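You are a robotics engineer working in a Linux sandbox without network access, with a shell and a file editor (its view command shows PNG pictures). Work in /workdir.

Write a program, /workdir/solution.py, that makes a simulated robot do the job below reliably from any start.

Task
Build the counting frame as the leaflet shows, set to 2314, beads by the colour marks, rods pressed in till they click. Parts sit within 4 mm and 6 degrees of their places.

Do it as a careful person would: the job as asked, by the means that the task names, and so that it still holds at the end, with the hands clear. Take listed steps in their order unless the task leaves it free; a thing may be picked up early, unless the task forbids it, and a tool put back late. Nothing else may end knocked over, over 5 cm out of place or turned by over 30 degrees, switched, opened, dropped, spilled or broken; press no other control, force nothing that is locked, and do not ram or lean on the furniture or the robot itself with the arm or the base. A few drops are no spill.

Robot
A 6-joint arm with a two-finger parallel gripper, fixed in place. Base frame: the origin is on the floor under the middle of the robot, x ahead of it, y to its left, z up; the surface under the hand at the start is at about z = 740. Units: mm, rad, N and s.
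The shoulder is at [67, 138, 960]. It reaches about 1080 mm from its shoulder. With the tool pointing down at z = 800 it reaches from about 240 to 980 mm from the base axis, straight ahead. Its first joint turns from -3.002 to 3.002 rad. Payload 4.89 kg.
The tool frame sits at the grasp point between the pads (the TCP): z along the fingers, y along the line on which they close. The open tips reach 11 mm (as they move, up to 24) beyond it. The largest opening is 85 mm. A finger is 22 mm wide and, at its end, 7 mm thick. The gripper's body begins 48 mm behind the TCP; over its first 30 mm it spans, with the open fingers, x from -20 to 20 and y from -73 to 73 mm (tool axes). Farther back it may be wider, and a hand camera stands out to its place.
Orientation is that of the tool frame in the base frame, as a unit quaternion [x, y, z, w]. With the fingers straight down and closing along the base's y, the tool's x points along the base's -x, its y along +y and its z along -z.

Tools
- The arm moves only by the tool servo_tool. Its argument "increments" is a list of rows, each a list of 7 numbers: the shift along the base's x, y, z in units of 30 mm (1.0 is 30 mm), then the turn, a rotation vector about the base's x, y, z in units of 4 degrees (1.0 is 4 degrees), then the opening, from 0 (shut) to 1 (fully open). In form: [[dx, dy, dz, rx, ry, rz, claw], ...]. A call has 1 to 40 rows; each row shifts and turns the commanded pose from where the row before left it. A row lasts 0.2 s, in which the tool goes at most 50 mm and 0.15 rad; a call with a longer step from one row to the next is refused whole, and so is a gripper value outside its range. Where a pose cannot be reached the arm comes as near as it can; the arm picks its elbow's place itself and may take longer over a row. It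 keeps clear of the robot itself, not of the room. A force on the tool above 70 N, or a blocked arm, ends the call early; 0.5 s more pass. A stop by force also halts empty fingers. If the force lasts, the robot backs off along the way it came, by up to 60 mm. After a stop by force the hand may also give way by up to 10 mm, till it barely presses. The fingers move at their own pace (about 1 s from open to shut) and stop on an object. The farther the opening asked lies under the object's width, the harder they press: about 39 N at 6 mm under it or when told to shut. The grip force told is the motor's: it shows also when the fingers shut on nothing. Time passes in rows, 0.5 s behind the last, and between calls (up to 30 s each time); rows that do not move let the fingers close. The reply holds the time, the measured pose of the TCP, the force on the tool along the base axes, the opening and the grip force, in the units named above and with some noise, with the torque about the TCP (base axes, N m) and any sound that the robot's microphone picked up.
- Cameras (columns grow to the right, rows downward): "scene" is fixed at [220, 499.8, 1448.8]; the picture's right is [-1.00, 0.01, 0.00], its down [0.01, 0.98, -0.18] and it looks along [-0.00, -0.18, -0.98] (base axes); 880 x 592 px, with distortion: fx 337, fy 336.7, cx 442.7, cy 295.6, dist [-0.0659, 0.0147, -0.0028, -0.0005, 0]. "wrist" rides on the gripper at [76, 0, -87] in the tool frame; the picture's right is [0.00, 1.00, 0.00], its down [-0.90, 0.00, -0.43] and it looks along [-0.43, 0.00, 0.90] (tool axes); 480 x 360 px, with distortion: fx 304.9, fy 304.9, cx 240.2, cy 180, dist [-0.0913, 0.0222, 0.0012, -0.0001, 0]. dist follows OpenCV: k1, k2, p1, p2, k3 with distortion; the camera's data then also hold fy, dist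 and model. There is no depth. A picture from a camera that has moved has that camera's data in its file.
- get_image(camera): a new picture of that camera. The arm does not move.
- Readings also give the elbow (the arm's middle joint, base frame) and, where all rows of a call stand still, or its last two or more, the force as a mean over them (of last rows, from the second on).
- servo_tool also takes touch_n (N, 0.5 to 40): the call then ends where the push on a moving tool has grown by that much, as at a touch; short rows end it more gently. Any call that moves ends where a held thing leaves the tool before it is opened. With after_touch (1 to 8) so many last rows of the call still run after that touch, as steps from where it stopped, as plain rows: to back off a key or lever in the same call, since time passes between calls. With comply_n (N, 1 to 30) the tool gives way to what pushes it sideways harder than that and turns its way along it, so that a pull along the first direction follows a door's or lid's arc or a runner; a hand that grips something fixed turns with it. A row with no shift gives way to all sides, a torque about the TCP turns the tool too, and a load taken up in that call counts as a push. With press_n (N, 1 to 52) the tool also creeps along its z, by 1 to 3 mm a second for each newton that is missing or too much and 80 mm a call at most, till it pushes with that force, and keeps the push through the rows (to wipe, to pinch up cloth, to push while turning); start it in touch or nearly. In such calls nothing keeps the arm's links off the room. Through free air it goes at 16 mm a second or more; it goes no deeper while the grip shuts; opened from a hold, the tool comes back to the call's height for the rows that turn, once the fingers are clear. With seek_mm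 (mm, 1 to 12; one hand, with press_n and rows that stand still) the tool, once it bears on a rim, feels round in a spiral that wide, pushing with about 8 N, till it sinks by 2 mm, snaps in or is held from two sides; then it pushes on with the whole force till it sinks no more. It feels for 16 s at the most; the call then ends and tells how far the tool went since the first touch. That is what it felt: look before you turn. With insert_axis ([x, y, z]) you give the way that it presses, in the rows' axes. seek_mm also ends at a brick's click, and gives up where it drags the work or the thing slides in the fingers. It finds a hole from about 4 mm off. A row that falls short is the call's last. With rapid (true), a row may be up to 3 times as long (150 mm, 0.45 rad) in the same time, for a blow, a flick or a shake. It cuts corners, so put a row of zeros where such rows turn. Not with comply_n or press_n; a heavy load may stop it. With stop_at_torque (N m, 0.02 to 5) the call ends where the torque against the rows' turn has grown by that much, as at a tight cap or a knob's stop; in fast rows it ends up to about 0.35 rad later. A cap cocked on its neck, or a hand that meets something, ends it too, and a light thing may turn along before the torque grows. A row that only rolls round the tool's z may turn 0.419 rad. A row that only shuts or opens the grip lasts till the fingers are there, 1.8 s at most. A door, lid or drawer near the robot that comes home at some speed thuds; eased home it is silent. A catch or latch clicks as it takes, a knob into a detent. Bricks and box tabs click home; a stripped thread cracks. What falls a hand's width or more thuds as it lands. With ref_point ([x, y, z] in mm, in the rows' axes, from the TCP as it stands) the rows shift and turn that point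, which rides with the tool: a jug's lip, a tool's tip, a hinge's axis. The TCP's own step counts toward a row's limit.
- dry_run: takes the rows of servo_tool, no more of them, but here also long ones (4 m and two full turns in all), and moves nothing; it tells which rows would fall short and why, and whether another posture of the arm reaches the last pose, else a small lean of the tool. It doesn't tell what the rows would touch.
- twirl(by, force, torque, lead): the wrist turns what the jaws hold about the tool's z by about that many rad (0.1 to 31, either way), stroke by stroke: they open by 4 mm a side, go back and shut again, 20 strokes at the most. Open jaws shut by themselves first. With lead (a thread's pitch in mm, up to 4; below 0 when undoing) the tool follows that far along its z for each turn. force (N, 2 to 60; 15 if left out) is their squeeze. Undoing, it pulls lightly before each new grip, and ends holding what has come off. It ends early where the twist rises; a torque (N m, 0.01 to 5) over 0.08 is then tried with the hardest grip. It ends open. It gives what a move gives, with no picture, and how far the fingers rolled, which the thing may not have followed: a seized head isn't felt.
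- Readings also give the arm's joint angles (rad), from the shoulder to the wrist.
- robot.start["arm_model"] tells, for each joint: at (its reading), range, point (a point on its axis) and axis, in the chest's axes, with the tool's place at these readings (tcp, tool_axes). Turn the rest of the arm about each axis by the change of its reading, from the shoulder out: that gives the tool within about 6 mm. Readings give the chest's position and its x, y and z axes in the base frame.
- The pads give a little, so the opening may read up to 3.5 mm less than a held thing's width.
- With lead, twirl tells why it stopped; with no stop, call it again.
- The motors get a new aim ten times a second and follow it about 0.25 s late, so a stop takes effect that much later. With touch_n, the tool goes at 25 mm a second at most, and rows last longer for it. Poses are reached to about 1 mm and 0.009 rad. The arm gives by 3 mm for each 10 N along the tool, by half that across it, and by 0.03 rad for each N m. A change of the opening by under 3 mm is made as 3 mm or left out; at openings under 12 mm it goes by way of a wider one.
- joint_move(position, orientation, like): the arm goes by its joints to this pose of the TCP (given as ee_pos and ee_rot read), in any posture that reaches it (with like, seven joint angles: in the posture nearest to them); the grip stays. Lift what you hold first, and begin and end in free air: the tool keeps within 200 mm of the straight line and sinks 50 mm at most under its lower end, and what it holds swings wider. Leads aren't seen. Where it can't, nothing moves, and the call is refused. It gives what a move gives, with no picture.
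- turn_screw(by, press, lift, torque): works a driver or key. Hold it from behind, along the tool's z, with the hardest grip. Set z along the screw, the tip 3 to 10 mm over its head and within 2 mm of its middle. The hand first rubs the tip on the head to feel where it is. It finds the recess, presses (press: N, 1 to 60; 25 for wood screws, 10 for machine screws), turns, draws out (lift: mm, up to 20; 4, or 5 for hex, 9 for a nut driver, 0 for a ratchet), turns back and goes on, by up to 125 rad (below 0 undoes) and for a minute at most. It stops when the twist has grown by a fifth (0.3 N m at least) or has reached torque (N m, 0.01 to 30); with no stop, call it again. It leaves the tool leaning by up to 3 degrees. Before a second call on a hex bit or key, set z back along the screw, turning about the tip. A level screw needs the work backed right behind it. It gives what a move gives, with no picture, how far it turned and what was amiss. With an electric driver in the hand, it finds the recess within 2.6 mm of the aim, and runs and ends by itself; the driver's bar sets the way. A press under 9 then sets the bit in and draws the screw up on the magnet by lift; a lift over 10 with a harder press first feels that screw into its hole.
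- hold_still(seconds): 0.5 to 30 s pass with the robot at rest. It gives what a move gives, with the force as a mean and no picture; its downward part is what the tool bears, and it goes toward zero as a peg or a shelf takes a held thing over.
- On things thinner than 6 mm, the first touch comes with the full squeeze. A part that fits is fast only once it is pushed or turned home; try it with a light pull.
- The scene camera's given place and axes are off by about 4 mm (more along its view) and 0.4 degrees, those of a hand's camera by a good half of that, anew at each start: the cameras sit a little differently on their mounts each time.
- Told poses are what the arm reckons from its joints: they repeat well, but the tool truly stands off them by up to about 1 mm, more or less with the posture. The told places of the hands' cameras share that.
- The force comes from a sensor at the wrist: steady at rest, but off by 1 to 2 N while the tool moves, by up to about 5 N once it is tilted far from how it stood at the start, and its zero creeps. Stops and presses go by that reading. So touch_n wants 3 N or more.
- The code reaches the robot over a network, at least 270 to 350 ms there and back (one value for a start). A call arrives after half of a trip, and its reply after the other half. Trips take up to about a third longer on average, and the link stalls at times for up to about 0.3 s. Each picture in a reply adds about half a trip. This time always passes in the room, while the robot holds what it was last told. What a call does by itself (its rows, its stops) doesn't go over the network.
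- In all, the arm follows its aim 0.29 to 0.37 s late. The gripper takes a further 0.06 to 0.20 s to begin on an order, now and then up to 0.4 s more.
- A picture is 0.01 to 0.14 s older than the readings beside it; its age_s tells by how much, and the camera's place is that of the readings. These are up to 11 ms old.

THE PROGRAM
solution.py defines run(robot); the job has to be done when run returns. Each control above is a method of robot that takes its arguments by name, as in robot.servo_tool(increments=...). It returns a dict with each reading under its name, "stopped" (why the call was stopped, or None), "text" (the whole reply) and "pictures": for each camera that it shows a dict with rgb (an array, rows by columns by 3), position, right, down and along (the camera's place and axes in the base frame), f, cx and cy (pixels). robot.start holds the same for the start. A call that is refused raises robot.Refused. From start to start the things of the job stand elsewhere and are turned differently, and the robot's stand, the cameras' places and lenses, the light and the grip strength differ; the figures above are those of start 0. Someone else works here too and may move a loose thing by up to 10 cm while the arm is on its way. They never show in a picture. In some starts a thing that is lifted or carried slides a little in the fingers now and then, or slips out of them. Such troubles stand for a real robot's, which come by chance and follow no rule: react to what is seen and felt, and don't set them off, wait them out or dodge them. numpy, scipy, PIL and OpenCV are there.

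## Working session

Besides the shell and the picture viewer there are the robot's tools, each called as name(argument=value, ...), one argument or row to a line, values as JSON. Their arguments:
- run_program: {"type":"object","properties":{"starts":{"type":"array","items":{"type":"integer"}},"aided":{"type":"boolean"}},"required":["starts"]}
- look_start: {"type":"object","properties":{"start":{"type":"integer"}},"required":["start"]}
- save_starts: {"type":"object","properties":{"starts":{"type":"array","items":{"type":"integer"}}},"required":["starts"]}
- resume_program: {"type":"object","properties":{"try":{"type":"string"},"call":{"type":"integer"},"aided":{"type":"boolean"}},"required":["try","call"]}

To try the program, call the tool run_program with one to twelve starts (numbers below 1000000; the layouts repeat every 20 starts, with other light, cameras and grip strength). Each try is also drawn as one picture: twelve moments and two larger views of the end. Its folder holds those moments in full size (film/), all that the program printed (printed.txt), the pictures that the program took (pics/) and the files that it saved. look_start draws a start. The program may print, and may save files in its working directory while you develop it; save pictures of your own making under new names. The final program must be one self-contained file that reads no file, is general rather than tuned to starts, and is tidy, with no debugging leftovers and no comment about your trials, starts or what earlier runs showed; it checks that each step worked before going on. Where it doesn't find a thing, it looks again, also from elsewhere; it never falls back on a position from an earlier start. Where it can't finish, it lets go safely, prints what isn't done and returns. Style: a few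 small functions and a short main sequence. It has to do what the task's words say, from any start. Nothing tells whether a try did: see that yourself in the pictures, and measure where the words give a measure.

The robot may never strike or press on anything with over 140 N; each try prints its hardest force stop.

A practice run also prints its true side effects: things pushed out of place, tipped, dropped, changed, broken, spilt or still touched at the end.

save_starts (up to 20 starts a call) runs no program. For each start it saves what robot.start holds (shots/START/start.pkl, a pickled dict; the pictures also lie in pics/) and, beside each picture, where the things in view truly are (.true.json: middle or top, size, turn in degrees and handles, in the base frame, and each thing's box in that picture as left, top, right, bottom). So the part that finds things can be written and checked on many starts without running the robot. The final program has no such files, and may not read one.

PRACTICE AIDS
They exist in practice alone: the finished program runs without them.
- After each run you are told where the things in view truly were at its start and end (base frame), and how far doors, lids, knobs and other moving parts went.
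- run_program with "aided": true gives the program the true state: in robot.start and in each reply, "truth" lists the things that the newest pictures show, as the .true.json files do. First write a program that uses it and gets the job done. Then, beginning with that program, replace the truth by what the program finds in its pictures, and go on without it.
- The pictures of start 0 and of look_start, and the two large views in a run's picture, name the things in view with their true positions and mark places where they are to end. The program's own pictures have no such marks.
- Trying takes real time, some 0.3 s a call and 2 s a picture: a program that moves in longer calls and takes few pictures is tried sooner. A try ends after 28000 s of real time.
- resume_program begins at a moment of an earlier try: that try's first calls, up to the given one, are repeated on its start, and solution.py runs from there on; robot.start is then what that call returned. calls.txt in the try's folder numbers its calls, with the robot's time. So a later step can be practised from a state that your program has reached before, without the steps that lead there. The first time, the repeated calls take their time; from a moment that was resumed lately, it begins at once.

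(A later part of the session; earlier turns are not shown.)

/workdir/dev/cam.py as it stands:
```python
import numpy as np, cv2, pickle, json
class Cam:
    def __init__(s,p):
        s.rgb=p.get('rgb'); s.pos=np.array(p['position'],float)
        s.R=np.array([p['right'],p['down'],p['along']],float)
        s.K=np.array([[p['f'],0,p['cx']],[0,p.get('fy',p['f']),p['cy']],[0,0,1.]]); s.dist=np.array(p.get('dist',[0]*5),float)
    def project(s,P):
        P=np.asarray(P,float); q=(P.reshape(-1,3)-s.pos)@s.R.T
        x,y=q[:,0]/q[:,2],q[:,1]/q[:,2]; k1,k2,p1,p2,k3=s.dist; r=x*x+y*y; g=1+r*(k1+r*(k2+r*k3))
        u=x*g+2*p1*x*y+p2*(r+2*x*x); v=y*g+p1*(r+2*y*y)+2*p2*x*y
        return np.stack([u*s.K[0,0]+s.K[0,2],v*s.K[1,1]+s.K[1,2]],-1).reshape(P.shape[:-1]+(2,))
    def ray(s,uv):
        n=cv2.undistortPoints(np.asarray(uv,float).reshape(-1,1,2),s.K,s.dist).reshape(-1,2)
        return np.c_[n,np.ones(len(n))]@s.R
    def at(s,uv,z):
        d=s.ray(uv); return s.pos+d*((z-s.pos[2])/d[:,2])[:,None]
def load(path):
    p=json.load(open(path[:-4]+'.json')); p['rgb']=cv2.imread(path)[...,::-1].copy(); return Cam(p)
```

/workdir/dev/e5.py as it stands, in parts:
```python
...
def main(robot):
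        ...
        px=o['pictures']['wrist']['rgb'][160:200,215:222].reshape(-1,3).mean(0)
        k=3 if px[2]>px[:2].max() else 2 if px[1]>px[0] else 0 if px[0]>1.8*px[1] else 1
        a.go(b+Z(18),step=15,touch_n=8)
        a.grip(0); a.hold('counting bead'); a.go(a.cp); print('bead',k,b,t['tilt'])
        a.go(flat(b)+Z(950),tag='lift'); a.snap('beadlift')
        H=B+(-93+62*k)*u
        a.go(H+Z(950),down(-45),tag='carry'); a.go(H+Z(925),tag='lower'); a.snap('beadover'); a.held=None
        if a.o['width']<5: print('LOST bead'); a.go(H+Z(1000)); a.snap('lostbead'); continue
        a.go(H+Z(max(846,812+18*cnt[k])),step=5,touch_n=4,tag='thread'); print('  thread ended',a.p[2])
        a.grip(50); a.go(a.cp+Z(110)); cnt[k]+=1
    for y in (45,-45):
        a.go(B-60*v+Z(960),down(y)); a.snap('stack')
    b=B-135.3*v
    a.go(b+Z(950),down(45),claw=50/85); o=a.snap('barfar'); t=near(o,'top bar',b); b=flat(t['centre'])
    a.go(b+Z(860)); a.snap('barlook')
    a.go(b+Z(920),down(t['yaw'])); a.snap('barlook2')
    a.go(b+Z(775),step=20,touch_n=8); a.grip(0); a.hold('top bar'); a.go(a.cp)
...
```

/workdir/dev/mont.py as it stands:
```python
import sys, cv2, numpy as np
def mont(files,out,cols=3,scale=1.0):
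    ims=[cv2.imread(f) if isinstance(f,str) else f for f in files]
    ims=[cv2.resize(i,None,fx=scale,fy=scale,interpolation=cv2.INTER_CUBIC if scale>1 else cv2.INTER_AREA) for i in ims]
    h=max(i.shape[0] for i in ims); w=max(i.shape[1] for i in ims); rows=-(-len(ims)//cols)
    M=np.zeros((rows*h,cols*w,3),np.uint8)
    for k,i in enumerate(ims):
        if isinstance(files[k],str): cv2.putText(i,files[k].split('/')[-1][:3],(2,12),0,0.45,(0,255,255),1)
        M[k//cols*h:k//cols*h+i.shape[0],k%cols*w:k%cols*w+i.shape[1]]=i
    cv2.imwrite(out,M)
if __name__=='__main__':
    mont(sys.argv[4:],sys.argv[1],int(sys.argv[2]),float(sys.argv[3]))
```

run_program(
  starts=[0,6,9,10,15,17],
  aided=true,
)

```text
start 0: the program ran to its end; ended at 543 s after 285 calls; force stops 0; side effects: none; picture: runs/007_start0/film.png
truly, at the start (base frame, mm): counting bead middle [629.0, 424.0, 757.0], turned -45.0 degrees; counting bead middle [133.0, 628.0, 757.0], turned -36.0 degrees; counting bead middle [702.0, 224.0, 749.0], turned 92.0 degrees; counting bead middle [212.0, 665.0, 757.0], turned -45.0 degrees; counting bead middle [484.0, 286.0, 757.0], turned -45.0 degrees; counting bead middle [776.0, 301.0, 749.0], turned 80.0 degrees; counting bead middle [260.0, 603.0, 757.0], turned -45.0 degrees; counting bead middle [593.0, 225.0, 757.0], turned -153.0 degrees; counting bead middle [211.0, 543.0, 757.0], turned -45.0 degrees; counting bead middle [559.0, 354.0, 757.0], turned -45.0 degrees; top bar middle [353.0, 424.0, 757.0], turned -42.0 degrees; wooden rod middle [274.0, 721.0, 821.0], turned -135.0 degrees; wooden rod middle [311.0, 758.0, 821.0], turned -135.0 degrees; wooden rod middle [311.0, 685.0, 821.0], turned -135.0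 degrees; wooden rod middle [348.0, 721.0, 821.0], turned -135.0 degrees
truly, at the end (base frame, mm): counting bead middle [384.0, 585.0, 789.0], turned -135.0 degrees; counting bead middle [383.0, 586.0, 807.0], turned -122.0 degrees; counting bead middle [428.0, 541.0, 789.0], turned -2.0 degrees; counting bead middle [427.0, 543.0, 825.0], turned -136.0 degrees; counting bead middle [427.0, 543.0, 807.0], turned -136.0 degrees; counting bead middle [471.0, 498.0, 789.0], turned -4.0 degrees; counting bead middle [515.0, 454.0, 843.0], turned -135.0 degrees; counting bead middle [515.0, 454.0, 789.0], turned 118.0 degrees; counting bead middle [514.0, 454.0, 825.0], turned -135.0 degrees; counting bead middle [514.0, 454.0, 807.0], turned -135.0 degrees; top bar middle [449.0, 521.0, 888.0], turned -45.0 degrees; wooden rod middle [383.0, 586.0, 825.0], turned -135.0 degrees; wooden rod middle [427.0, 542.0, 825.0], turned -135.0 degrees; wooden rod middle [471.0, 498.0, 825.0], turned -135.0 degrees; wooden rod middle [515.0, 454.0, 825.0], turned -135.0 degrees; counting frame base middle [449.0, 520.0, 764.0], turned -45.0 degrees

start 6: the program ran to its end; ended at 553 s after 287 calls; force stops 0; side effects: none; picture: runs/007_start6/film.png
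truly, at the start (base frame, mm): counting bead middle [735.0, 389.0, 757.0], turned -45.0 degrees; counting bead middle [254.0, 573.0, 757.0], turned -45.0 degrees; counting bead middle [793.0, 269.0, 755.0], turned -45.0 degrees; counting bead middle [311.0, 655.0, 757.0], turned -42.0 degrees; counting bead middle [590.0, 251.0, 757.0], turned -45.0 degrees; counting bead middle [895.0, 293.0, 749.0], turned 98.0 degrees; counting bead middle [366.0, 567.0, 757.0], turned -45.0 degrees; counting bead middle [672.0, 159.0, 757.0], turned -38.0 degrees; counting bead middle [317.0, 508.0, 757.0], turned -45.0 degrees; counting bead middle [665.0, 318.0, 757.0], turned -45.0 degrees; top bar middle [460.0, 389.0, 757.0], turned -42.0 degrees; wooden rod middle [380.0, 686.0, 821.0], turned -135.0 degrees; wooden rod middle [417.0, 723.0, 821.0], turned -135.0 degrees; wooden rod middle [417.0, 649.0, 821.0], turned -135.0 degrees; wooden rod middle [454.0, 686.0, 821.0], turned -135.0 degrees; counting frame base middle [555.0, 484.0, 764.0], turned -45.0 degrees
truly, at the end (base frame, mm): counting bead middle [482.0, 558.0, 789.0], turned -127.0 degrees; counting bead middle [482.0, 557.0, 807.0], turned -134.0 degrees; counting bead middle [709.0, 430.0, 757.0], turned 129.0 degrees; counting bead middle [524.0, 514.0, 891.0], turned -94.0 degrees; counting bead middle [527.0, 513.0, 789.0], turned -164.0 degrees; counting bead middle [568.0, 470.0, 789.0], turned 20.0 degrees; counting bead middle [612.0, 427.0, 843.0], turned -135.0 degrees; counting bead middle [611.0, 427.0, 789.0], turned -138.0 degrees; counting bead middle [611.0, 428.0, 825.0], turned -136.0 degrees; counting bead middle [613.0, 428.0, 807.0], turned -143.0 degrees; top bar middle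 [455.0, 389.0, 757.0], turned -42.0 degrees; wooden rod middle [482.0, 557.0, 826.0], turned -132.0 degrees; wooden rod middle [527.0, 514.0, 825.0], turned -135.0 degrees; wooden rod middle [648.0, 538.0, 766.0], turned -48.0 degrees; wooden rod middle [686.0, 496.0, 766.0], turned 10.0 degrees; counting frame base middle [549.0, 492.0, 764.0], turned -45.0 degrees

start 9: the program ran to its end; ended at 520 s after 285 calls; force stops 0; side effects: none; picture: runs/007_start9/film.png
truly, at the start (base frame, mm): counting bead middle [806.0, 389.0, 757.0], turned -45.0 degrees; counting bead middle [325.0, 573.0, 757.0], turned -45.0 degrees; counting bead middle [871.0, 176.0, 749.0], turned 179.0 degrees; counting bead middle [389.0, 629.0, 757.0], turned -45.0 degrees; counting bead middle [661.0, 251.0, 757.0], turned -45.0 degrees; counting bead middle [959.0, 290.0, 749.0], turned -131.0 degrees; counting bead middle [437.0, 567.0, 757.0], turned -45.0 degrees; counting bead middle [772.0, 175.0, 755.0], turned 165.0 degrees; counting bead middle [387.0, 508.0, 757.0], turned -45.0 degrees; counting bead middle [735.0, 318.0, 757.0], turned -45.0 degrees; top bar middle [530.0, 389.0, 757.0], turned -42.0 degrees; wooden rod middle [451.0, 686.0, 821.0], turned -135.0 degrees; wooden rod middle [488.0, 723.0, 821.0], turned -135.0 degrees; wooden rod middle [488.0, 649.0, 821.0], turned -135.0 degrees; wooden rod middle [525.0, 686.0, 821.0], turned -135.0 degrees; room door lever middle [900.0, -209.0, 1021.0], turned to -0.0 degrees (shut 0.0, open 40.0)
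truly, at the end (base frame, mm): counting bead middle [561.0, 547.0, 789.0], turned -132.0 degrees; counting bead middle [561.0, 546.0, 807.0], turned -128.0 degrees; counting bead middle [872.0, 176.0, 749.0], turned -161.0 degrees; counting bead middle [606.0, 504.0, 807.0], turned -129.0 degrees; counting bead middle [606.0, 503.0, 789.0], turned -131.0 degrees; counting bead middle [959.0, 290.0, 749.0], turned -131.0 degrees; counting bead middle [694.0, 416.0, 825.0], turned -135.0 degrees; counting bead middle [770.0, 174.0, 756.0], turned -166.0 degrees; counting bead middle [693.0, 416.0, 807.0], turned -143.0 degrees; counting bead middle [693.0, 417.0, 789.0], turned -134.0 degrees; top bar middle [625.0, 483.0, 899.0], turned -60.0 degrees; wooden rod middle [562.0, 546.0, 826.0], turned -123.0 degrees; wooden rod middle [606.0, 504.0, 825.0], turned -135.0 degrees; wooden rod middle [650.0, 460.0, 825.0], turned -135.0 degrees; wooden rod middle [694.0, 417.0, 825.0], turned -135.0 degrees; counting frame base middle [628.0, 482.0, 764.0], turned -45.0 degrees
truly, parts that move: room door lever turns from 0 (shut) to 40 (open) degrees: -0 at the start, -0 to -0 on the way, -0 at the end

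start 10: the program ran to its end; ended at 491 s after 283 calls; force stops 0; side effects: none; picture: runs/007_start10/film.png
truly, at the start (base frame, mm): counting bead middle [771.0, 495.0, 757.0], turned -45.0 degrees; counting bead middle [250.0, 663.0, 757.0], turned -144.0 degrees; counting bead middle [807.0, 373.0, 757.0], turned 163.0 degrees; counting bead middle [353.0, 735.0, 757.0], turned -45.0 degrees; counting bead middle [626.0, 357.0, 757.0], turned -45.0 degrees; counting bead middle [868.0, 431.0, 757.0], turned 14.0 degrees; counting bead middle [402.0, 673.0, 757.0], turned -45.0 degrees; counting bead middle [754.0, 297.0, 754.0], turned -38.0 degrees; counting bead middle [352.0, 614.0, 757.0], turned -45.0 degrees; counting bead middle [700.0, 424.0, 757.0], turned -45.0 degrees; top bar middle [495.0, 495.0, 757.0], turned -42.0 degrees; wooden rod middle [416.0, 792.0, 821.0], turned -135.0 degrees; wooden rod middle [452.0, 829.0, 821.0], turned -135.0 degrees; wooden rod middle [452.0, 755.0, 821.0], turned -135.0 degrees; wooden rod middle [489.0, 792.0, 821.0], turned -135.0 degrees
truly, at the end (base frame, mm): counting bead middle [524.0, 658.0, 789.0], turned -146.0 degrees; counting bead middle [209.0, 626.0, 749.0], turned 52.0 degrees; counting bead middle [568.0, 614.0, 789.0], turned 70.0 degrees; counting bead middle [569.0, 614.0, 807.0], turned -140.0 degrees; counting bead middle [626.0, 358.0, 757.0], turned -76.0 degrees; counting bead middle [612.0, 571.0, 789.0], turned -75.0 degrees; counting bead middle [657.0, 528.0, 825.0], turned -135.0 degrees; counting bead middle [729.0, 454.0, 757.0], turned -106.0 degrees; counting bead middle [657.0, 528.0, 807.0], turned -132.0 degrees; counting bead middle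 [658.0, 527.0, 789.0], turned -136.0 degrees; top bar middle [590.0, 590.0, 899.0], turned -41.0 degrees; wooden rod middle [525.0, 658.0, 825.0], turned -133.0 degrees; wooden rod middle [569.0, 615.0, 825.0], turned -133.0 degrees; wooden rod middle [613.0, 571.0, 825.0], turned -133.0 degrees; wooden rod middle [657.0, 528.0, 825.0], turned -96.0 degrees; counting frame base middle [591.0, 593.0, 764.0], turned -45.0 degrees

start 15: the program ran to its end; ended at 566 s after 288 calls; force stops 0; side effects: none; picture: runs/007_start15/film.png
truly, at the start (base frame, mm): counting bead middle [700.0, 354.0, 757.0], turned -45.0 degrees; counting bead middle [185.0, 522.0, 757.0], turned 57.0 degrees; counting bead middle [727.0, 116.0, 749.0], turned -18.0 degrees; counting bead middle [283.0, 594.0, 757.0], turned -45.0 degrees; counting bead middle [555.0, 216.0, 757.0], turned -45.0 degrees; counting bead middle [759.0, 274.0, 757.0], turned -166.0 degrees; counting bead middle [331.0, 532.0, 757.0], turned -45.0 degrees; counting bead middle [611.0, 126.0, 757.0], turned 163.0 degrees; counting bead middle [281.0, 472.0, 757.0], turned -45.0 degrees; counting bead middle [629.0, 283.0, 757.0], turned -45.0 degrees; top bar middle [424.0, 354.0, 757.0], turned -42.0 degrees; wooden rod middle [345.0, 651.0, 821.0], turned -135.0 degrees; wooden rod middle [382.0, 687.0, 821.0], turned -135.0 degrees; wooden rod middle [382.0, 614.0, 821.0], turned -135.0 degrees; wooden rod middle [419.0, 651.0, 821.0], turned -135.0 degrees; craft board middle [491.0, 421.0, 744.0], turned -45.0 degrees
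truly, at the end (base frame, mm): counting bead middle [457.0, 513.0, 789.0], turned -144.0 degrees; counting bead middle [457.0, 513.0, 807.0], turned -49.0 degrees; counting bead middle [501.0, 469.0, 789.0], turned -114.0 degrees; counting bead middle [586.0, 383.0, 861.0], turned -142.0 degrees; counting bead middle [500.0, 470.0, 807.0], turned -135.0 degrees; counting bead middle [545.0, 426.0, 789.0], turned 102.0 degrees; counting bead middle [586.0, 384.0, 843.0], turned -135.0 degrees; counting bead middle [586.0, 381.0, 789.0], turned 68.0 degrees; counting bead middle [586.0, 384.0, 825.0], turned -134.0 degrees; counting bead middle [586.0, 384.0, 807.0], turned -134.0 degrees; top bar middle [521.0, 449.0, 900.0], turned -46.0 degrees; wooden rod middle [457.0, 513.0, 825.0], turned -114.0 degrees; wooden rod middle [501.0, 469.0, 826.0], turned -117.0 degrees; wooden rod middle [545.0, 426.0, 825.0], turned -136.0 degrees; wooden rod middle [653.0, 453.0, 767.0], turned 113.0 degrees; counting frame base middle [523.0, 447.0, 764.0], turned -45.0 degrees

start 17: the program ran to its end; ended at 495 s after 283 calls; force stops 0; side effects: none; picture: runs/007_start17/film.png
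truly, at the start (base frame, mm): counting bead middle [700.0, 283.0, 757.0], turned -45.0 degrees; counting bead middle [173.0, 447.0, 755.0], turned 51.0 degrees; counting bead middle [727.0, 127.0, 754.0], turned 106.0 degrees; counting bead middle [283.0, 523.0, 757.0], turned -45.0 degrees; counting bead middle [555.0, 145.0, 757.0], turned -45.0 degrees; counting bead middle [853.0, 220.0, 749.0], turned -173.0 degrees; counting bead middle [331.0, 461.0, 757.0], turned -45.0 degrees; counting bead middle [679.0, 79.0, 754.0], turned 47.0 degrees; counting bead middle [281.0, 402.0, 757.0], turned -45.0 degrees; counting bead middle [629.0, 212.0, 757.0], turned -45.0 degrees; top bar middle [424.0, 283.0, 757.0], turned -42.0 degrees; wooden rod middle [345.0, 580.0, 821.0], turned -135.0 degrees; wooden rod middle [382.0, 617.0, 821.0], turned -135.0 degrees; wooden rod middle [382.0, 543.0, 821.0], turned -135.0 degrees; wooden rod middle [418.0, 580.0, 821.0], turned -135.0 degrees; counting frame base middle [520.0, 378.0, 764.0], turned -45.0 degrees
truly, at the end (base frame, mm): counting bead middle [454.0, 444.0, 789.0], turned -133.0 degrees; counting bead middle [454.0, 445.0, 807.0], turned -42.0 degrees; counting bead middle [500.0, 438.0, 789.0], turned 114.0 degrees; counting bead middle [498.0, 399.0, 807.0], turned -134.0 degrees; counting bead middle [498.0, 399.0, 789.0], turned -134.0 degrees; counting bead middle [542.0, 356.0, 789.0], turned 105.0 degrees; counting bead middle [585.0, 312.0, 825.0], turned -135.0 degrees; counting bead middle [680.0, 82.0, 754.0], turned 45.0 degrees; counting bead middle [586.0, 313.0, 807.0], turned -135.0 degrees; counting bead middle [586.0, 312.0, 789.0], turned -134.0 degrees; top bar middle [520.0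, 378.0, 888.0], turned -45.0 degrees; wooden rod middle [454.0, 444.0, 825.0], turned -135.0 degrees; wooden rod middle [498.0, 400.0, 825.0], turned -135.0 degrees; wooden rod middle [542.0, 356.0, 825.0], turned -135.0 degrees; wooden rod middle [586.0, 313.0, 825.0], turned -135.0 degrees; counting frame base middle [520.0, 378.0, 764.0], turned -45.0 degrees
```

```bash
cd /workdir; for s in 0 6 9 10 15 17; do echo == $s; grep -v "^ *$" runs/007_start$s/printed.txt | grep -v -E "heard: snap'\]$" | grep -v -E "held counting bead  [0-9.]* rel.*tilt 0 .* w 3[56].* $" | grep -v "held wooden rod  .*tilt 0 .* $" | sed 's/counting bead/bead/; s/wooden rod/rod/' | cut -c1-200 | awk '/^bead|^  thread ended|^rod/{printf "%s | ",$0; next}{print}' | sed 's/  thread ended/th/g; s/  */ /g'; done
```

```text
== 0
rod 0 touch at 884.4 | seek 62.9 [384. 586.8 865.5] 9.5 ['the tool went since the first touch: [0.5, 0.8, -19.1]', 'heard: snap', 'stopped in row 6: it sank and bears again, or is held from two sides; the commanded pose
rod 1 touch at 868.0 | rod 2 touch at 867.0 | rod 3 touch at 867.8 | held bead 186.7 rel [-0.2 0.28 18.6 ] tilt 0 yaw 92.0 w 37.6 38.7 
bead 1 [702. 224. 749.] 0 | th 846.5 | bead 2 [776. 301. 749.] 0 | th 846.6 | held bead 251.7 rel [-0.34 -0.43 18. ] tilt 0 yaw -153.0 w 38.0 38.6 
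bead 3 [593. 225. 757.] 0 | th 845.5 | held bead 283.6 rel [-1.17 -0.31 17.69] tilt 0 yaw -45.0 w 38.0 37.6 
bead 0 [629. 424. 757.] 0 | th 845.6 | held bead 315.5 rel [-0.87 -0.07 18.29] tilt 0 yaw -45.0 w 38.0 38.9 
bead 3 [559. 354. 757.] 0 | th 845.4 | held bead 347.8 rel [-0.09 -0.2 18.1 ] tilt 0 yaw -45.0 w 38.0 38.7 
bead 1 [484. 287. 757.] 0 | th 845.1 | held bead 380.0 rel [-0.41 0.31 17.8 ] tilt 0 yaw -45.0 w 38.0 37.6 
bead 3 [211. 543. 757.] 0 | th 847.6 | held bead 411.9 rel [-0.14 0.24 18.3 ] tilt 0 yaw -45.0 w 38.0 39.0 
bead 3 [260. 603. 757.] 0 | th 866.0 | held bead 443.8 rel [ 0.12 0.15 18. ] tilt 0 yaw -45.0 w 38.0 38.2 
bead 1 [212. 665. 757.] 0 | th 848.1 | held bead 476.2 rel [-0.42 0.1 18.4 ] tilt 0 yaw -36.0 w 37.6 39.0 
bead 0 [133. 628. 757.] 0 | th 845.1 | held top bar 523.5 rel [ 0.22 0.3 17.3 ] tilt 0 yaw -42.0 w 23.9 38.8 
bar touch 905.4
== 6
rod 0 touch at 884.2 | seek 70.0 [490.7 544.8 865.4] 9.9 ['the tool went since the first touch: [0.9, -5.2, -1.5]']
MOVED rod [417. 723. 0.] {'name': 'wooden rod', 'centre': [420.0, 722.0, 821.0], 'size': [10.0, 10.0, 130.0], 'yaw': -135.0, 'tilt': 0, 'foot_top_z': [756.0, 886.0]} 80.6
rod 1 touch at 885.9 | seek 108.5 [535.5 505.1 865.2] 9.6 ['the tool went since the first touch: [2.1, -1.2, -20.6]', 'heard: snap', 'stopped in row 6: it sank and bears again, or is held from two sides; the commanded po
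rod 2 touch at 886.9 | seek 157.4 [582.1 462.8 885.5] 9.6 ['the tool went since the first touch: [5.3, 0.8, -1.5]']
rod 3 touch at 885.6 | seek 208.2 [625.7 419.4 883.7] 9.6 ['the tool went since the first touch: [5.2, 0.7, -1.8]']
 held bead 228.7 rel [-0.53 0.65 17.9 ] tilt 0 yaw 98.0 w 38.1 35.5 
bead 2 [895. 293. 749.] 0 | th 847.0 | MOVED bead [793. 269. 755.] {'name': 'counting bead', 'centre': [797.0, 266.0, 754.0], 'size': [38.0, 36.0, 18.0], 'yaw': -45.0, 'tilt': 23, 'foot_top_z': [738.0, 770.0]} 250.6
 held bead 259.8 rel [ 0.88 0.28 16.8 ] tilt 25 yaw -45.0 w 38.4 34.6 
bead 1 [797. 266. 754.] 23 | carry 264.7 [690.5 362. 950.1] 0.0 ['heard: thud', 'stopped in row 6: the held thing left the tool; the commanded pose is now the measured one']
 held bead carry 264.7 rel [-32.94 41.43 186.35] tilt 40 yaw 103.0 w 0.0 27.3 CHANGED
 held bead lower 267.2 rel [-37.32 -49.82 136.91] tilt 0 yaw 20.0 w 0.0 29.1 CHANGED
LOST bead
 held bead 283.8 rel [ 0.27 0.27 18. ] tilt 0 yaw -39.0 w 37.5 36.4 
bead 3 [674. 158. 757.] 0 | th 846.3 | MOVED bead [665. 318. 757.] {'name': 'counting bead', 'centre': [665.0, 314.0, 757.0], 'size': [38.0, 36.0, 18.0], 'yaw': -45.0, 'tilt': 0, 'foot_top_z': [748.0, 766.0]} 305.1
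bead 3 [665. 314. 757.] 0 | th 847.0 | MOVED bead [735. 389. 757.] {'name': 'counting bead', 'centre': [743.0, 385.0, 757.0], 'size': [38.0, 36.0, 18.0], 'yaw': -51.0, 'tilt': 0, 'foot_top_z': [748.0, 766.0]} 335.2
bead 0 [743. 385. 757.] 0 | th 845.4 | bead 1 [593. 251. 757.] 0 | th 915.4 | grip 386.5 [534. 505.5 915.6] 50.5 ['heard: thud']
bead 3 [319. 508. 757.] 0 | th 847.4 | bead 3 [369. 567. 757.] 0 | th 866.8 | bead 0 [257. 573. 757.] 0 | th 845.6 | bead 1 [314. 655. 757.] 0 | th 916.2 | held top bar 536.0 rel [-0.24 -8.3 33.42] tilt 0 yaw -42.0 w 0.0 25.9 
 lift 537.4 [461.2 388.4 847.7] 0.0 ['stopped in row 3: the held thing left the tool; the commanded pose is now the measured one']
 held top bar lift 537.4 rel [-0.86 -8.52 90.73] tilt 0 yaw -42.0 w 0.0 26.7 CHANGED
 held top bar carry 540.0 rel [102.76 -91.77 193. ] tilt 0 yaw -42.0 w 0.0 27.0 CHANGED
 held top bar lower 541.2 rel [103.28 -91.64 168. ] tilt 0 yaw -42.0 w 0.0 27.3 CHANGED
bar touch 910.2
== 9
rod 0 touch at 884.3 | seek 74.2 [557.9 545. 865.6] 10.0 ['the tool went since the first touch: [-2.2, -5.1, -1.3]']
rod 1 touch at 886.4 | seek 113.5 [606. 504.6 866. ] 9.5 ['the tool went since the first touch: [1.9, -2.1, -20.3]', 'heard: snap', 'stopped in row 6: it sank and bears again, or is held from two sides; the commanded po
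rod 2 touch at 886.7 | seek 150.2 [649.6 460. 866.4] 9.5 ['the tool went since the first touch: [1.1, -2.0, -20.2]', 'heard: snap', 'stopped in row 6: it sank and bears again, or is held from two sides; the commanded po
rod 3 touch at 886.1 | seek 191.3 [693.8 416.2 865.7] 9.5 ['the tool went since the first touch: [1.9, -2.4, -20.5]', 'heard: snap', 'stopped in row 6: it sank and bears again, or is held from two sides; the commanded po
 held bead 211.7 rel [ 0.11 -0.67 17.6 ] tilt 0 yaw 180.0 w 37.6 31.1 
bead 1 [871. 176. 749.] 0 | lift 214.0 [871. 176. 949.2] 0.0 ['heard: thud', 'stopped in row 7: the held thing left the tool; the commanded pose is now the measured one']
 held bead lift 214.0 rel [ 3.7 -1.92 200.16] tilt 0 yaw -161.0 w 0.0 23.0 CHANGED
 held bead carry 218.6 rel [163.87 -74.5 189.44] tilt 0 yaw -45.0 w 0.0 24.3 CHANGED
 held bead lower 219.8 rel [164.03 -74.28 163.98] tilt 0 yaw -45.0 w 0.0 23.8 CHANGED
LOST bead
 227.0 [899.1 325.3 950.5] 60.0 ['out of reach, approached as far as the arm can: row 11 (row 11: joint 3 at its end (1 is at the shoulder); short by 6.0 mm and 0.017 rad)']
 229.1 [923.2 309.3 889.1] 60.0 ['out of reach, approached as far as the arm can: row 3 (row 3: joint 3 at its end (1 is at the shoulder); short by 9.0 mm and 0.0 rad)']
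 233.2 [939.1 298.3 827.1] 60.0 ['out of reach, approached as far as the arm can: row 5 (row 5: joint 3 at its end (1 is at the shoulder); short by 8.0 mm and 0.0 rad)']
 held bead 236.7 rel [-10.22 -17.26 78.6 ] tilt 0 yaw -131.0 w 0.0 24.7 
bead 2 [959. 290. 749.] 0 | lift 237.9 [939.6 297.3 839.4] 0.0 ['out of reach, approached as far as the arm can: row 1 (row 1: joint 3 at its end (1 is at the shoulder); short by 13.0 mm and 0.0 rad)']
 held bead lift 237.9 rel [ -9.16 -15.96 90.9 ] tilt 0 yaw -131.0 w 0.0 25.2 CHANGED
 held bead carry 242.0 rel [-162.15 4.52 199.91] tilt 0 yaw -45.0 w 0.0 24.7 CHANGED
 held bead lower 243.2 rel [-162.89 3.52 175.52] tilt 0 yaw -45.0 w 0.0 25.0 CHANGED
LOST bead
 held bead 260.0 rel [ 1.23 -0.81 20.07] tilt 33 yaw 165.0 w 36.0 30.5 
bead 3 [774. 174. 754.] 26 | lift 261.2 [773.9 174.8 828.8] 0.0 ['stopped in row 3: the held thing left the tool; the commanded pose is now the measured one']
 held bead lift 261.2 rel [ 6.24 2.31 72.6 ] tilt 36 yaw -165.0 w 0.0 3.0 CHANGED
 held bead carry 265.3 rel [-101.61 -10.26 197.28] tilt 0 yaw -45.0 w 0.0 24.5 CHANGED
 held bead lower 266.5 rel [-102.88 -10.64 173.03] tilt 0 yaw -45.0 w 0.0 25.1 CHANGED
LOST bead
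bead 0 [808. 388. 757.] 0 | th 846.2 | bead 3 [737. 317. 757.] 0 | th 847.0 | bead 1 [663. 250. 757.] 0 | th 914.0 | bead 3 [389. 507. 757.] 0 | th 871.7 | bead 3 [439. 567. 757.] 0 | held bead lower 410.1 rel [ 0.05 -0.71 17.82] tilt 0 yaw -132.0 w 36.0 31.1 CHANGED
th 915.1 | bead 1 [391. 629. 757.] 0 | th 915.2 | bead 0 [327. 573. 757.] 0 | th 844.5 | held top bar 502.9 rel [ 1.33 -0.88 18.66] tilt 0 yaw -57.0 w 24.0 30.4 
bar touch 917.9
== 10
 30.2 [608.6 609.7 897. ] 85.0 ['out of reach, approached as far as the arm can: row 14 (row 14: joint 3 at its end (1 is at the shoulder); short by 5.0 mm and 0.122 rad)']
 held rod 43.2 rel [ 1.1 0.84 40.78] tilt 1 yaw -134.0 w 10.1 22.4 
rod 0 touch at 866.9 | 65.7 [470.5 781.8 999.6] 29.7 ['out of reach, approached as far as the arm can: row 4 (row 4: joint 3 at its end (1 is at the shoulder); short by 13.0 mm and 0.0 rad)']
 67.8 [461.4 803.4 959.6] 29.7 ['out of reach, approached as far as the arm can: row 3 (row 3: joint 3 at its end (1 is at the shoulder); short by 24.0 mm and 0.0 rad)']
 held rod 74.3 rel [-0.33 0.03 40.54] tilt 1 yaw -134.0 w 10.1 22.7 
 lift 75.9 [452.4 826.5 898.6] 10.1 ['out of reach, approached as far as the arm can: row 3 (row 3: joint 3 at its end (1 is at the shoulder); short by 19.0 mm and 0.0 rad)']
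rod 1 touch at 866.8 | held rod 105.0 rel [ 1.29 0.12 40.78] tilt 1 yaw -135.0 w 10.1 23.1 
rod 2 touch at 867.4 | 129.2 [498.4 772.2 999.5] 29.7 ['out of reach, approached as far as the arm can: row 6 (row 6: joint 3 at its end (1 is at the shoulder); short by 22.0 mm and 0.0 rad)']
 held rod 137.0 rel [ 1.7 0.38 40.96] tilt 1 yaw -134.0 w 10.1 23.0 
 lift 139.2 [489.8 790.8 964.1] 10.1 ['out of reach, approached as far as the arm can: row 6 (row 6: joint 3 at its end (1 is at the shoulder); short by 9.0 mm and 0.0 rad)']
rod 3 touch at 884.4 | seek 168.0 [657.2 531.3 864.3] 10.1 ['the tool went since the first touch: [0.3, 5.1, -2.7]']
 held bead 188.5 rel [ 1.48 -0.56 20.17] tilt 28 yaw -40.0 w 36.8 22.4 
bead 3 [756. 298. 754.] 23 | held bead lift 190.7 rel [ 1.46 0.63 19.95] tilt 88 yaw -104.0 w 17.8 23.5 CHANGED
th 928.6 | grip 200.0 [655.4 526.2 928.7] 50.8 ['heard: thud']
 206.9 [857.7 433.9 949.3] 60.5 ['out of reach, approached as far as the arm can: row 13 (row 13: joint 3 at its end (1 is at the shoulder); short by 10.0 mm and 0.052 rad)']
bead 2 [869. 433. 757.] 0 | lift 218.2 [866.3 432. 929.5] 36.4 ['out of reach, approached as far as the arm can: row 6 (row 6: joint 3 at its end (1 is at the shoulder); short by 20.0 mm and 0.0 rad)']
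th 915.5 | held bead 243.8 rel [ 0.15 0.61 17.91] tilt 0 yaw 163.0 w 37.1 22.8 
bead 1 [808. 374. 757.] 0 | th 875.7 | held bead 273.4 rel [ 1.19 0.24 17.26] tilt 0 yaw -45.0 w 38.1 22.6 
bead 0 [772. 497. 757.] 0 | th 914.4 | grip 284.7 [524.6 656.3 914.6] 50.0 ['heard: thud']
MOVED bead [700. 424. 757.] {'name': 'counting bead', 'centre': [701.0, 418.0, 757.0], 'size': [38.0, 36.0, 18.0], 'yaw': -37.0, 'tilt': 0, 'foot_top_z': [748.0, 766.0]} 291.6
 held bead 300.9 rel [ 0.82 0.51 17.98] tilt 0 yaw -37.0 w 38.1 22.4 
bead 3 [701. 418. 757.] 0 | th 915.3 | held bead 328.4 rel [ 0.66 0.34 18.29] tilt 0 yaw -45.0 w 38.1 22.8 
bead 1 [627. 359. 757.] 0 | lift 330.4 [626.7 359.6 949.4] 2.4 ['heard: thud', 'stopped in row 6: the held thing left the tool; the commanded pose is now the measured one']
 held bead lift 330.4 rel [-138.33 89. 65.12] tilt 30 yaw -131.0 w 2.4 0.9 CHANGED
 held bead carry 334.5 rel [-121.6 -6.14 66.68] tilt 30 yaw -131.0 w 0.0 18.3 CHANGED
 held bead lower 335.7 rel [-121.68 -6.37 41.4 ] tilt 30 yaw -131.0 w 0.0 18.8 CHANGED
LOST bead
 held bead 352.3 rel [ 1.83 0.06 17.93] tilt 0 yaw -45.0 w 38.1 22.7 
bead 3 [353. 615. 757.] 0 | held bead lower 359.7 rel [ 1.1 -0.14 17.97] tilt 2 yaw -135.0 w 38.1 22.8 CHANGED
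th 914.8 | held bead 380.0 rel [ 1.45 0.44 17.84] tilt 0 yaw -45.0 w 38.1 23.3 
bead 3 [402. 674. 757.] 0 | th 914.6 | held bead 408.2 rel [ 0.4 -0.2 17.92] tilt 0 yaw -45.0 w 38.1 22.7 
bead 1 [354. 736. 757.] 0 | th 914.9 | held bead 435.7 rel [ 1.38 0.28 18.05] tilt 0 yaw -144.0 w 38.1 22.7 
bead 0 [251. 664. 757.] 0 | lift 437.7 [250.9 664. 938.3] 0.0 ['heard: thud', 'stopped in row 6: the held thing left the tool; the commanded pose is now the measured one']
 held bead lift 437.7 rel [ 68.25 10.62 184.31] tilt 177 yaw 51.0 w 0.0 18.4 CHANGED
 held bead carry 441.8 rel [ 11.63 5.67 160.9 ] tilt 0 yaw -146.0 w 0.0 18.7 CHANGED
 held bead lower 443.0 rel [ 8.18 3.39 135.11] tilt 0 yaw -146.0 w 0.0 18.2 CHANGED
LOST bead
 held top bar 474.2 rel [ 0.25 -0.13 17.82] tilt 1 yaw -38.0 w 24.1 22.7 
bar touch 916.7
== 15
rod 0 touch at 883.7 | seek 73.0 [457.3 512.6 863.9] 9.9 ['the tool went since the first touch: [2.9, -2.8, -2.6]']
rod 1 touch at 884.6 | seek 122.8 [498.8 465.8 864.2] 9.6 ['the tool went since the first touch: [0.1, -5.3, -2.8]']
MOVED rod [382. 614. 0.] {'name': 'wooden rod', 'centre': [386.0, 613.0, 821.0], 'size': [10.0, 10.0, 130.0], 'yaw': -135.0, 'tilt': 0, 'foot_top_z': [756.0, 886.0]} 133.4
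rod 2 touch at 886.1 | seek 168.4 [545.2 425.7 861.3] 9.6 ['the tool went since the first touch: [3.1, -1.3, -24.5]', 'heard: snap', 'stopped in row 6: it sank and bears again, or is held from two sides; the commanded po
MOVED rod [419. 651. 0.] {'name': 'wooden rod', 'centre': [422.0, 650.0, 821.0], 'size': [10.0, 10.0, 130.0], 'yaw': -135.0, 'tilt': 0, 'foot_top_z': [756.0, 886.0]} 179.0
rod 3 touch at 886.7 | seek 217.3 [590.2 380.7 884.3] 9.9 ['the tool went since the first touch: [4.0, -2.7, -2.1]']
 held bead 238.1 rel [ 0.19 -0.08 18.6 ] tilt 0 yaw -18.0 w 37.6 25.1 
bead 1 [727. 116. 749.] 0 | th 844.8 | MOVED bead [759. 274. 757.] {'name': 'counting bead', 'centre': [762.0, 272.0, 757.0], 'size': [38.0, 36.0, 18.0], 'yaw': -166.0, 'tilt': 0, 'foot_top_z': [748.0, 766.0]} 260.2
 held bead 269.5 rel [-0.85 -0.34 18.51] tilt 0 yaw -167.0 w 37.1 24.5 
bead 2 [762. 272. 757.] 0 | th 892.6 | MOVED bead [611. 126. 757.] {'name': 'counting bead', 'centre': [614.0, 125.0, 757.0], 'size': [38.0, 36.0, 18.0], 'yaw': 163.0, 'tilt': 0, 'foot_top_z': [748.0, 766.0]} 288.8
 held bead 298.2 rel [ 0.08 -0.25 18.3 ] tilt 0 yaw 163.0 w 37.6 24.7 
bead 3 [614. 125. 757.] 0 | th 846.7 | MOVED bead [700. 354. 757.] {'name': 'counting bead', 'centre': [704.0, 352.0, 757.0], 'size': [38.0, 36.0, 18.0], 'yaw': -45.0, 'tilt': 0, 'foot_top_z': [748.0, 766.0]} 319.5
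 held bead 328.5 rel [ 0.7 -0.35 18.19] tilt 0 yaw -45.0 w 38.1 24.4 
bead 0 [704. 352. 757.] 0 | th 915.0 | MOVED bead [629. 283. 757.] {'name': 'counting bead', 'centre': [633.0, 282.0, 757.0], 'size': [38.0, 36.0, 18.0], 'yaw': -45.0, 'tilt': 0, 'foot_top_z': [748.0, 766.0]} 347.0
 held bead 356.2 rel [ 0.75 -0.42 18.39] tilt 0 yaw -45.0 w 38.1 24.4 
bead 3 [633. 282. 757.] 0 | th 846.4 | MOVED bead [555. 216. 757.] {'name': 'counting bead', 'centre': [558.0, 215.0, 757.0], 'size': [38.0, 36.0, 18.0], 'yaw': -45.0, 'tilt': 0, 'foot_top_z': [748.0, 766.0]} 377.5
 held bead 386.5 rel [ 0.34 0.47 17.7 ] tilt 0 yaw -45.0 w 38.1 24.6 
bead 1 [558. 215. 757.] 0 | th 846.0 | MOVED bead [281. 472. 757.] {'name': 'counting bead', 'centre': [285.0, 472.0, 757.0], 'size': [38.0, 36.0, 18.0], 'yaw': -45.0, 'tilt': 0, 'foot_top_z': [748.0, 766.0]} 407.9
 held bead 417.3 rel [ 0.3 0.16 18.5 ] tilt 0 yaw -45.0 w 38.1 24.4 
bead 3 [285. 472. 757.] 0 | th 849.0 | MOVED bead [331. 532. 757.] {'name': 'counting bead', 'centre': [335.0, 531.0, 757.0], 'size': [38.0, 36.0, 18.0], 'yaw': -45.0, 'tilt': 0, 'foot_top_z': [748.0, 766.0]} 438.6
 held bead 448.1 rel [ 1.18 -0.57 17.58] tilt 0 yaw -45.0 w 38.1 24.7 
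bead 3 [335. 531. 757.] 0 | th 866.2 | MOVED bead [283. 594. 757.] {'name': 'counting bead', 'centre': [287.0, 593.0, 757.0], 'size': [38.0, 36.0, 18.0], 'yaw': -45.0, 'tilt': 0, 'foot_top_z': [748.0, 766.0]} 468.7
MOVED bead [287. 593. 757.] {'name': 'counting bead', 'centre': [256.0, 549.0, 757.0], 'size': [38.0, 36.0, 18.0], 'yaw': -51.0, 'tilt': 0, 'foot_top_z': [748.0, 766.0]} 471.2
 held bead 479.0 rel [-0.23 0.14 17.41] tilt 0 yaw -51.0 w 38.1 24.6 
bead 3 [256. 549. 757.] 0 | th 884.1 | MOVED bead [185. 522. 757.] {'name': 'counting bead', 'centre': [189.0, 521.0, 757.0], 'size': [38.0, 36.0, 18.0], 'yaw': 57.0, 'tilt': 0, 'foot_top_z': [748.0, 766.0]} 498.5
 held bead 507.8 rel [ 0.2 -1.06 18.5 ] tilt 0 yaw 56.0 w 37.6 24.7 
bead 0 [189. 521. 757.] 0 | th 915.2 | MOVED top bar [424.33 353.33 0. ] {'name': 'top bar', 'centre': [428.0, 353.0, 757.0], 'size': [224.0, 24.0, 18.0], 'yaw': -42.0, 'tilt': 0, 'foot_top_z': [748.0, 766.0]} 532.9
 held top bar 549.9 rel [ 0.29 -0.53 18.49] tilt 0 yaw -43.0 w 24.0 24.8 
bar touch 918.6
== 17
rod 0 touch at 867.2 | rod 1 touch at 867.9 | rod 2 touch at 867.1 | rod 3 touch at 867.1 | bead 2 [853. 220. 749.] 0 | th 847.4 | grip 202.4 [726.3 127.3 772.3] 17.9 ['stopped in row 1: the held thing left the tool; the commanded pose is now the measured one']
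 held bead 203.6 rel [ 7.49 -0.01 1.31] tilt 90 yaw 44.0 w 17.9 31.6 
bead 1 [727. 127. 754.] 22 | th 909.2 | grip 215.6 [498.6 399.3 909.2] 49.9 ['heard: thud']
 held bead 231.9 rel [-0.26 -0.52 20.2 ] tilt 30 yaw 45.0 w 35.1 29.1 
bead 3 [679. 79. 754.] 22 | lift 233.2 [678.2 78.6 836.5] 0.0 ['stopped in row 3: the held thing left the tool; the commanded pose is now the measured one']
 held bead lift 233.2 rel [-3.03 2. 82.49] tilt 27 yaw 45.0 w 0.0 17.5 CHANGED
 held bead carry 237.3 rel [ 61.58 -0.46 160.64] tilt 0 yaw 105.0 w 0.0 25.6 CHANGED
 held bead lower 238.5 rel [ 62.12 0.32 136.25] tilt 0 yaw 105.0 w 0.0 25.7 CHANGED
LOST bead
 held bead 255.3 rel [-0.77 -0.33 18.3 ] tilt 0 yaw -45.0 w 38.0 31.4 
bead 0 [700. 283. 757.] 0 | th 844.9 | held bead 285.9 rel [-1.12 -0.03 18.6 ] tilt 0 yaw -45.0 w 38.0 32.0 
bead 3 [629. 212. 757.] 0 | th 914.4 | grip 297.7 [585.6 312. 914.5] 49.9 ['heard: thud']
 held bead 313.9 rel [-0.38 0.42 18.7 ] tilt 0 yaw -45.0 w 38.0 31.6 
bead 1 [555. 145. 757.] 0 | th 845.9 | held bead 344.4 rel [-1.15 0.1 17.4 ] tilt 0 yaw -45.0 w 38.0 31.5 
bead 3 [281. 402. 757.] 0 | th 846.5 | held bead 374.9 rel [ 0.52 0.24 18.8 ] tilt 0 yaw -45.0 w 38.0 31.2 
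bead 3 [331. 461. 757.] 0 | th 848.0 | held bead 405.4 rel [-0.77 -0.08 18.3 ] tilt 0 yaw -45.0 w 38.0 31.3 
bead 1 [283. 523. 757.] 0 | th 847.8 | held bead 436.0 rel [ 0.47 -0.1 17.6 ] tilt 27 yaw 44.0 w 36.4 31.0 
bead 0 [173. 447. 755.] 26 | th 918.0 | held top bar 477.3 rel [-0.28 -0.37 18.3 ] tilt 0 yaw -42.0 w 23.9 31.5 
bar touch 906.5
```

```bash
cd /workdir; ls runs/007_start17 | tr '\n' ' '; grep -c snap runs/007_start10/printed.txt; cat >> dev/cam.py <<'EOF'
import glob
def pk(run,pat): return [(f,pickle.load(open(f,'rb'))) for f in sorted(glob.glob(f'runs/{run}/d*_{pat}.pkl'))]
EOF
python3 - <<'EOF'
import sys; sys.path.insert(0,'dev')
from cam import *
from mont import mont
g=lambda r,p,i:pk('007_start%d'%r,p)[i][1]['pictures']['wrist']['rgb'][...,::-1].copy()
mont([g(17,'survey',0),g(17,'survey',1),g(17,'survey',2),g(17,'cal',2),g(17,'holder',0),g(17,'rodlook',0),g(17,'rodlift',0),g(17,'rodmark',0),g(17,'beadlook',1),g(17,'beadlook',2),g(17,'beadover',9),g(17,'beadover',3),g(17,'stack',0),g(17,'barlook',0),g(17,'barlift',0),g(17,'end',0)],'dev/a.png',4,1.0)
EOF
```

```text
calls.txt d001_survey.pkl d002_survey.pkl d003_survey.pkl d004_cal.pkl d005_cal.pkl d006_cal.pkl d007_cal.pkl d008_cal.pkl d009_holder.pkl d010_rodlook.pkl d011_rodgrip.pkl d012_rodlift.pkl d013_rodmark.pkl d014_rodhole.pkl d015_rodin.pkl d016_holder.pkl d017_rodlook.pkl d018_rodgrip.pkl d019_rodlift.pkl d020_rodmark.pkl d021_rodhole.pkl d022_rodin.pkl d023_holder.pkl d024_rodlook.pkl d025_rodgrip.pkl d026_rodlift.pkl d027_rodmark.pkl d028_rodhole.pkl d029_rodin.pkl d030_holder.pkl d031_rodlook.pkl d032_rodgrip.pkl d033_rodlift.pkl d034_rodmark.pkl d035_rodhole.pkl d036_rodin.pkl d037_beadfar.pkl d038_beadlook.pkl d039_beadlift.pkl d040_beadover.pkl d041_beadfar.pkl d042_beadlook.pkl d043_beadlift.pkl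 d044_beadover.pkl d045_beadfar.pkl d046_beadlook.pkl d047_beadlift.pkl d048_beadover.pkl d049_lostbead.pkl d050_beadfar.pkl d051_beadlook.pkl d052_beadlift.pkl d053_beadover.pkl d054_beadfar.pkl d055_beadlook.pkl d056_beadlift.pkl d057_beadover.pkl d058_beadfar.pkl d059_beadlook.pkl d060_beadlift.pkl d061_beadover.pkl d062_beadfar.pkl d063_beadlook.pkl d064_beadlift.pkl d065_beadover.pkl d066_beadfar.pkl d067_beadlook.pkl d068_beadlift.pkl d069_beadover.pkl d070_beadfar.pkl d071_beadlook.pkl d072_beadlift.pkl d073_beadover.pkl d074_beadfar.pkl d075_beadlook.pkl d076_beadlift.pkl d077_beadover.pkl d078_stack.pkl d079_stack.pkl d080_barfar.pkl d081_barlook.pkl d082_barlook2.pkl d083_barlift.pkl d084_barover.pkl d085_end.pkl film film.png pics printed.txt solution.py 4
```

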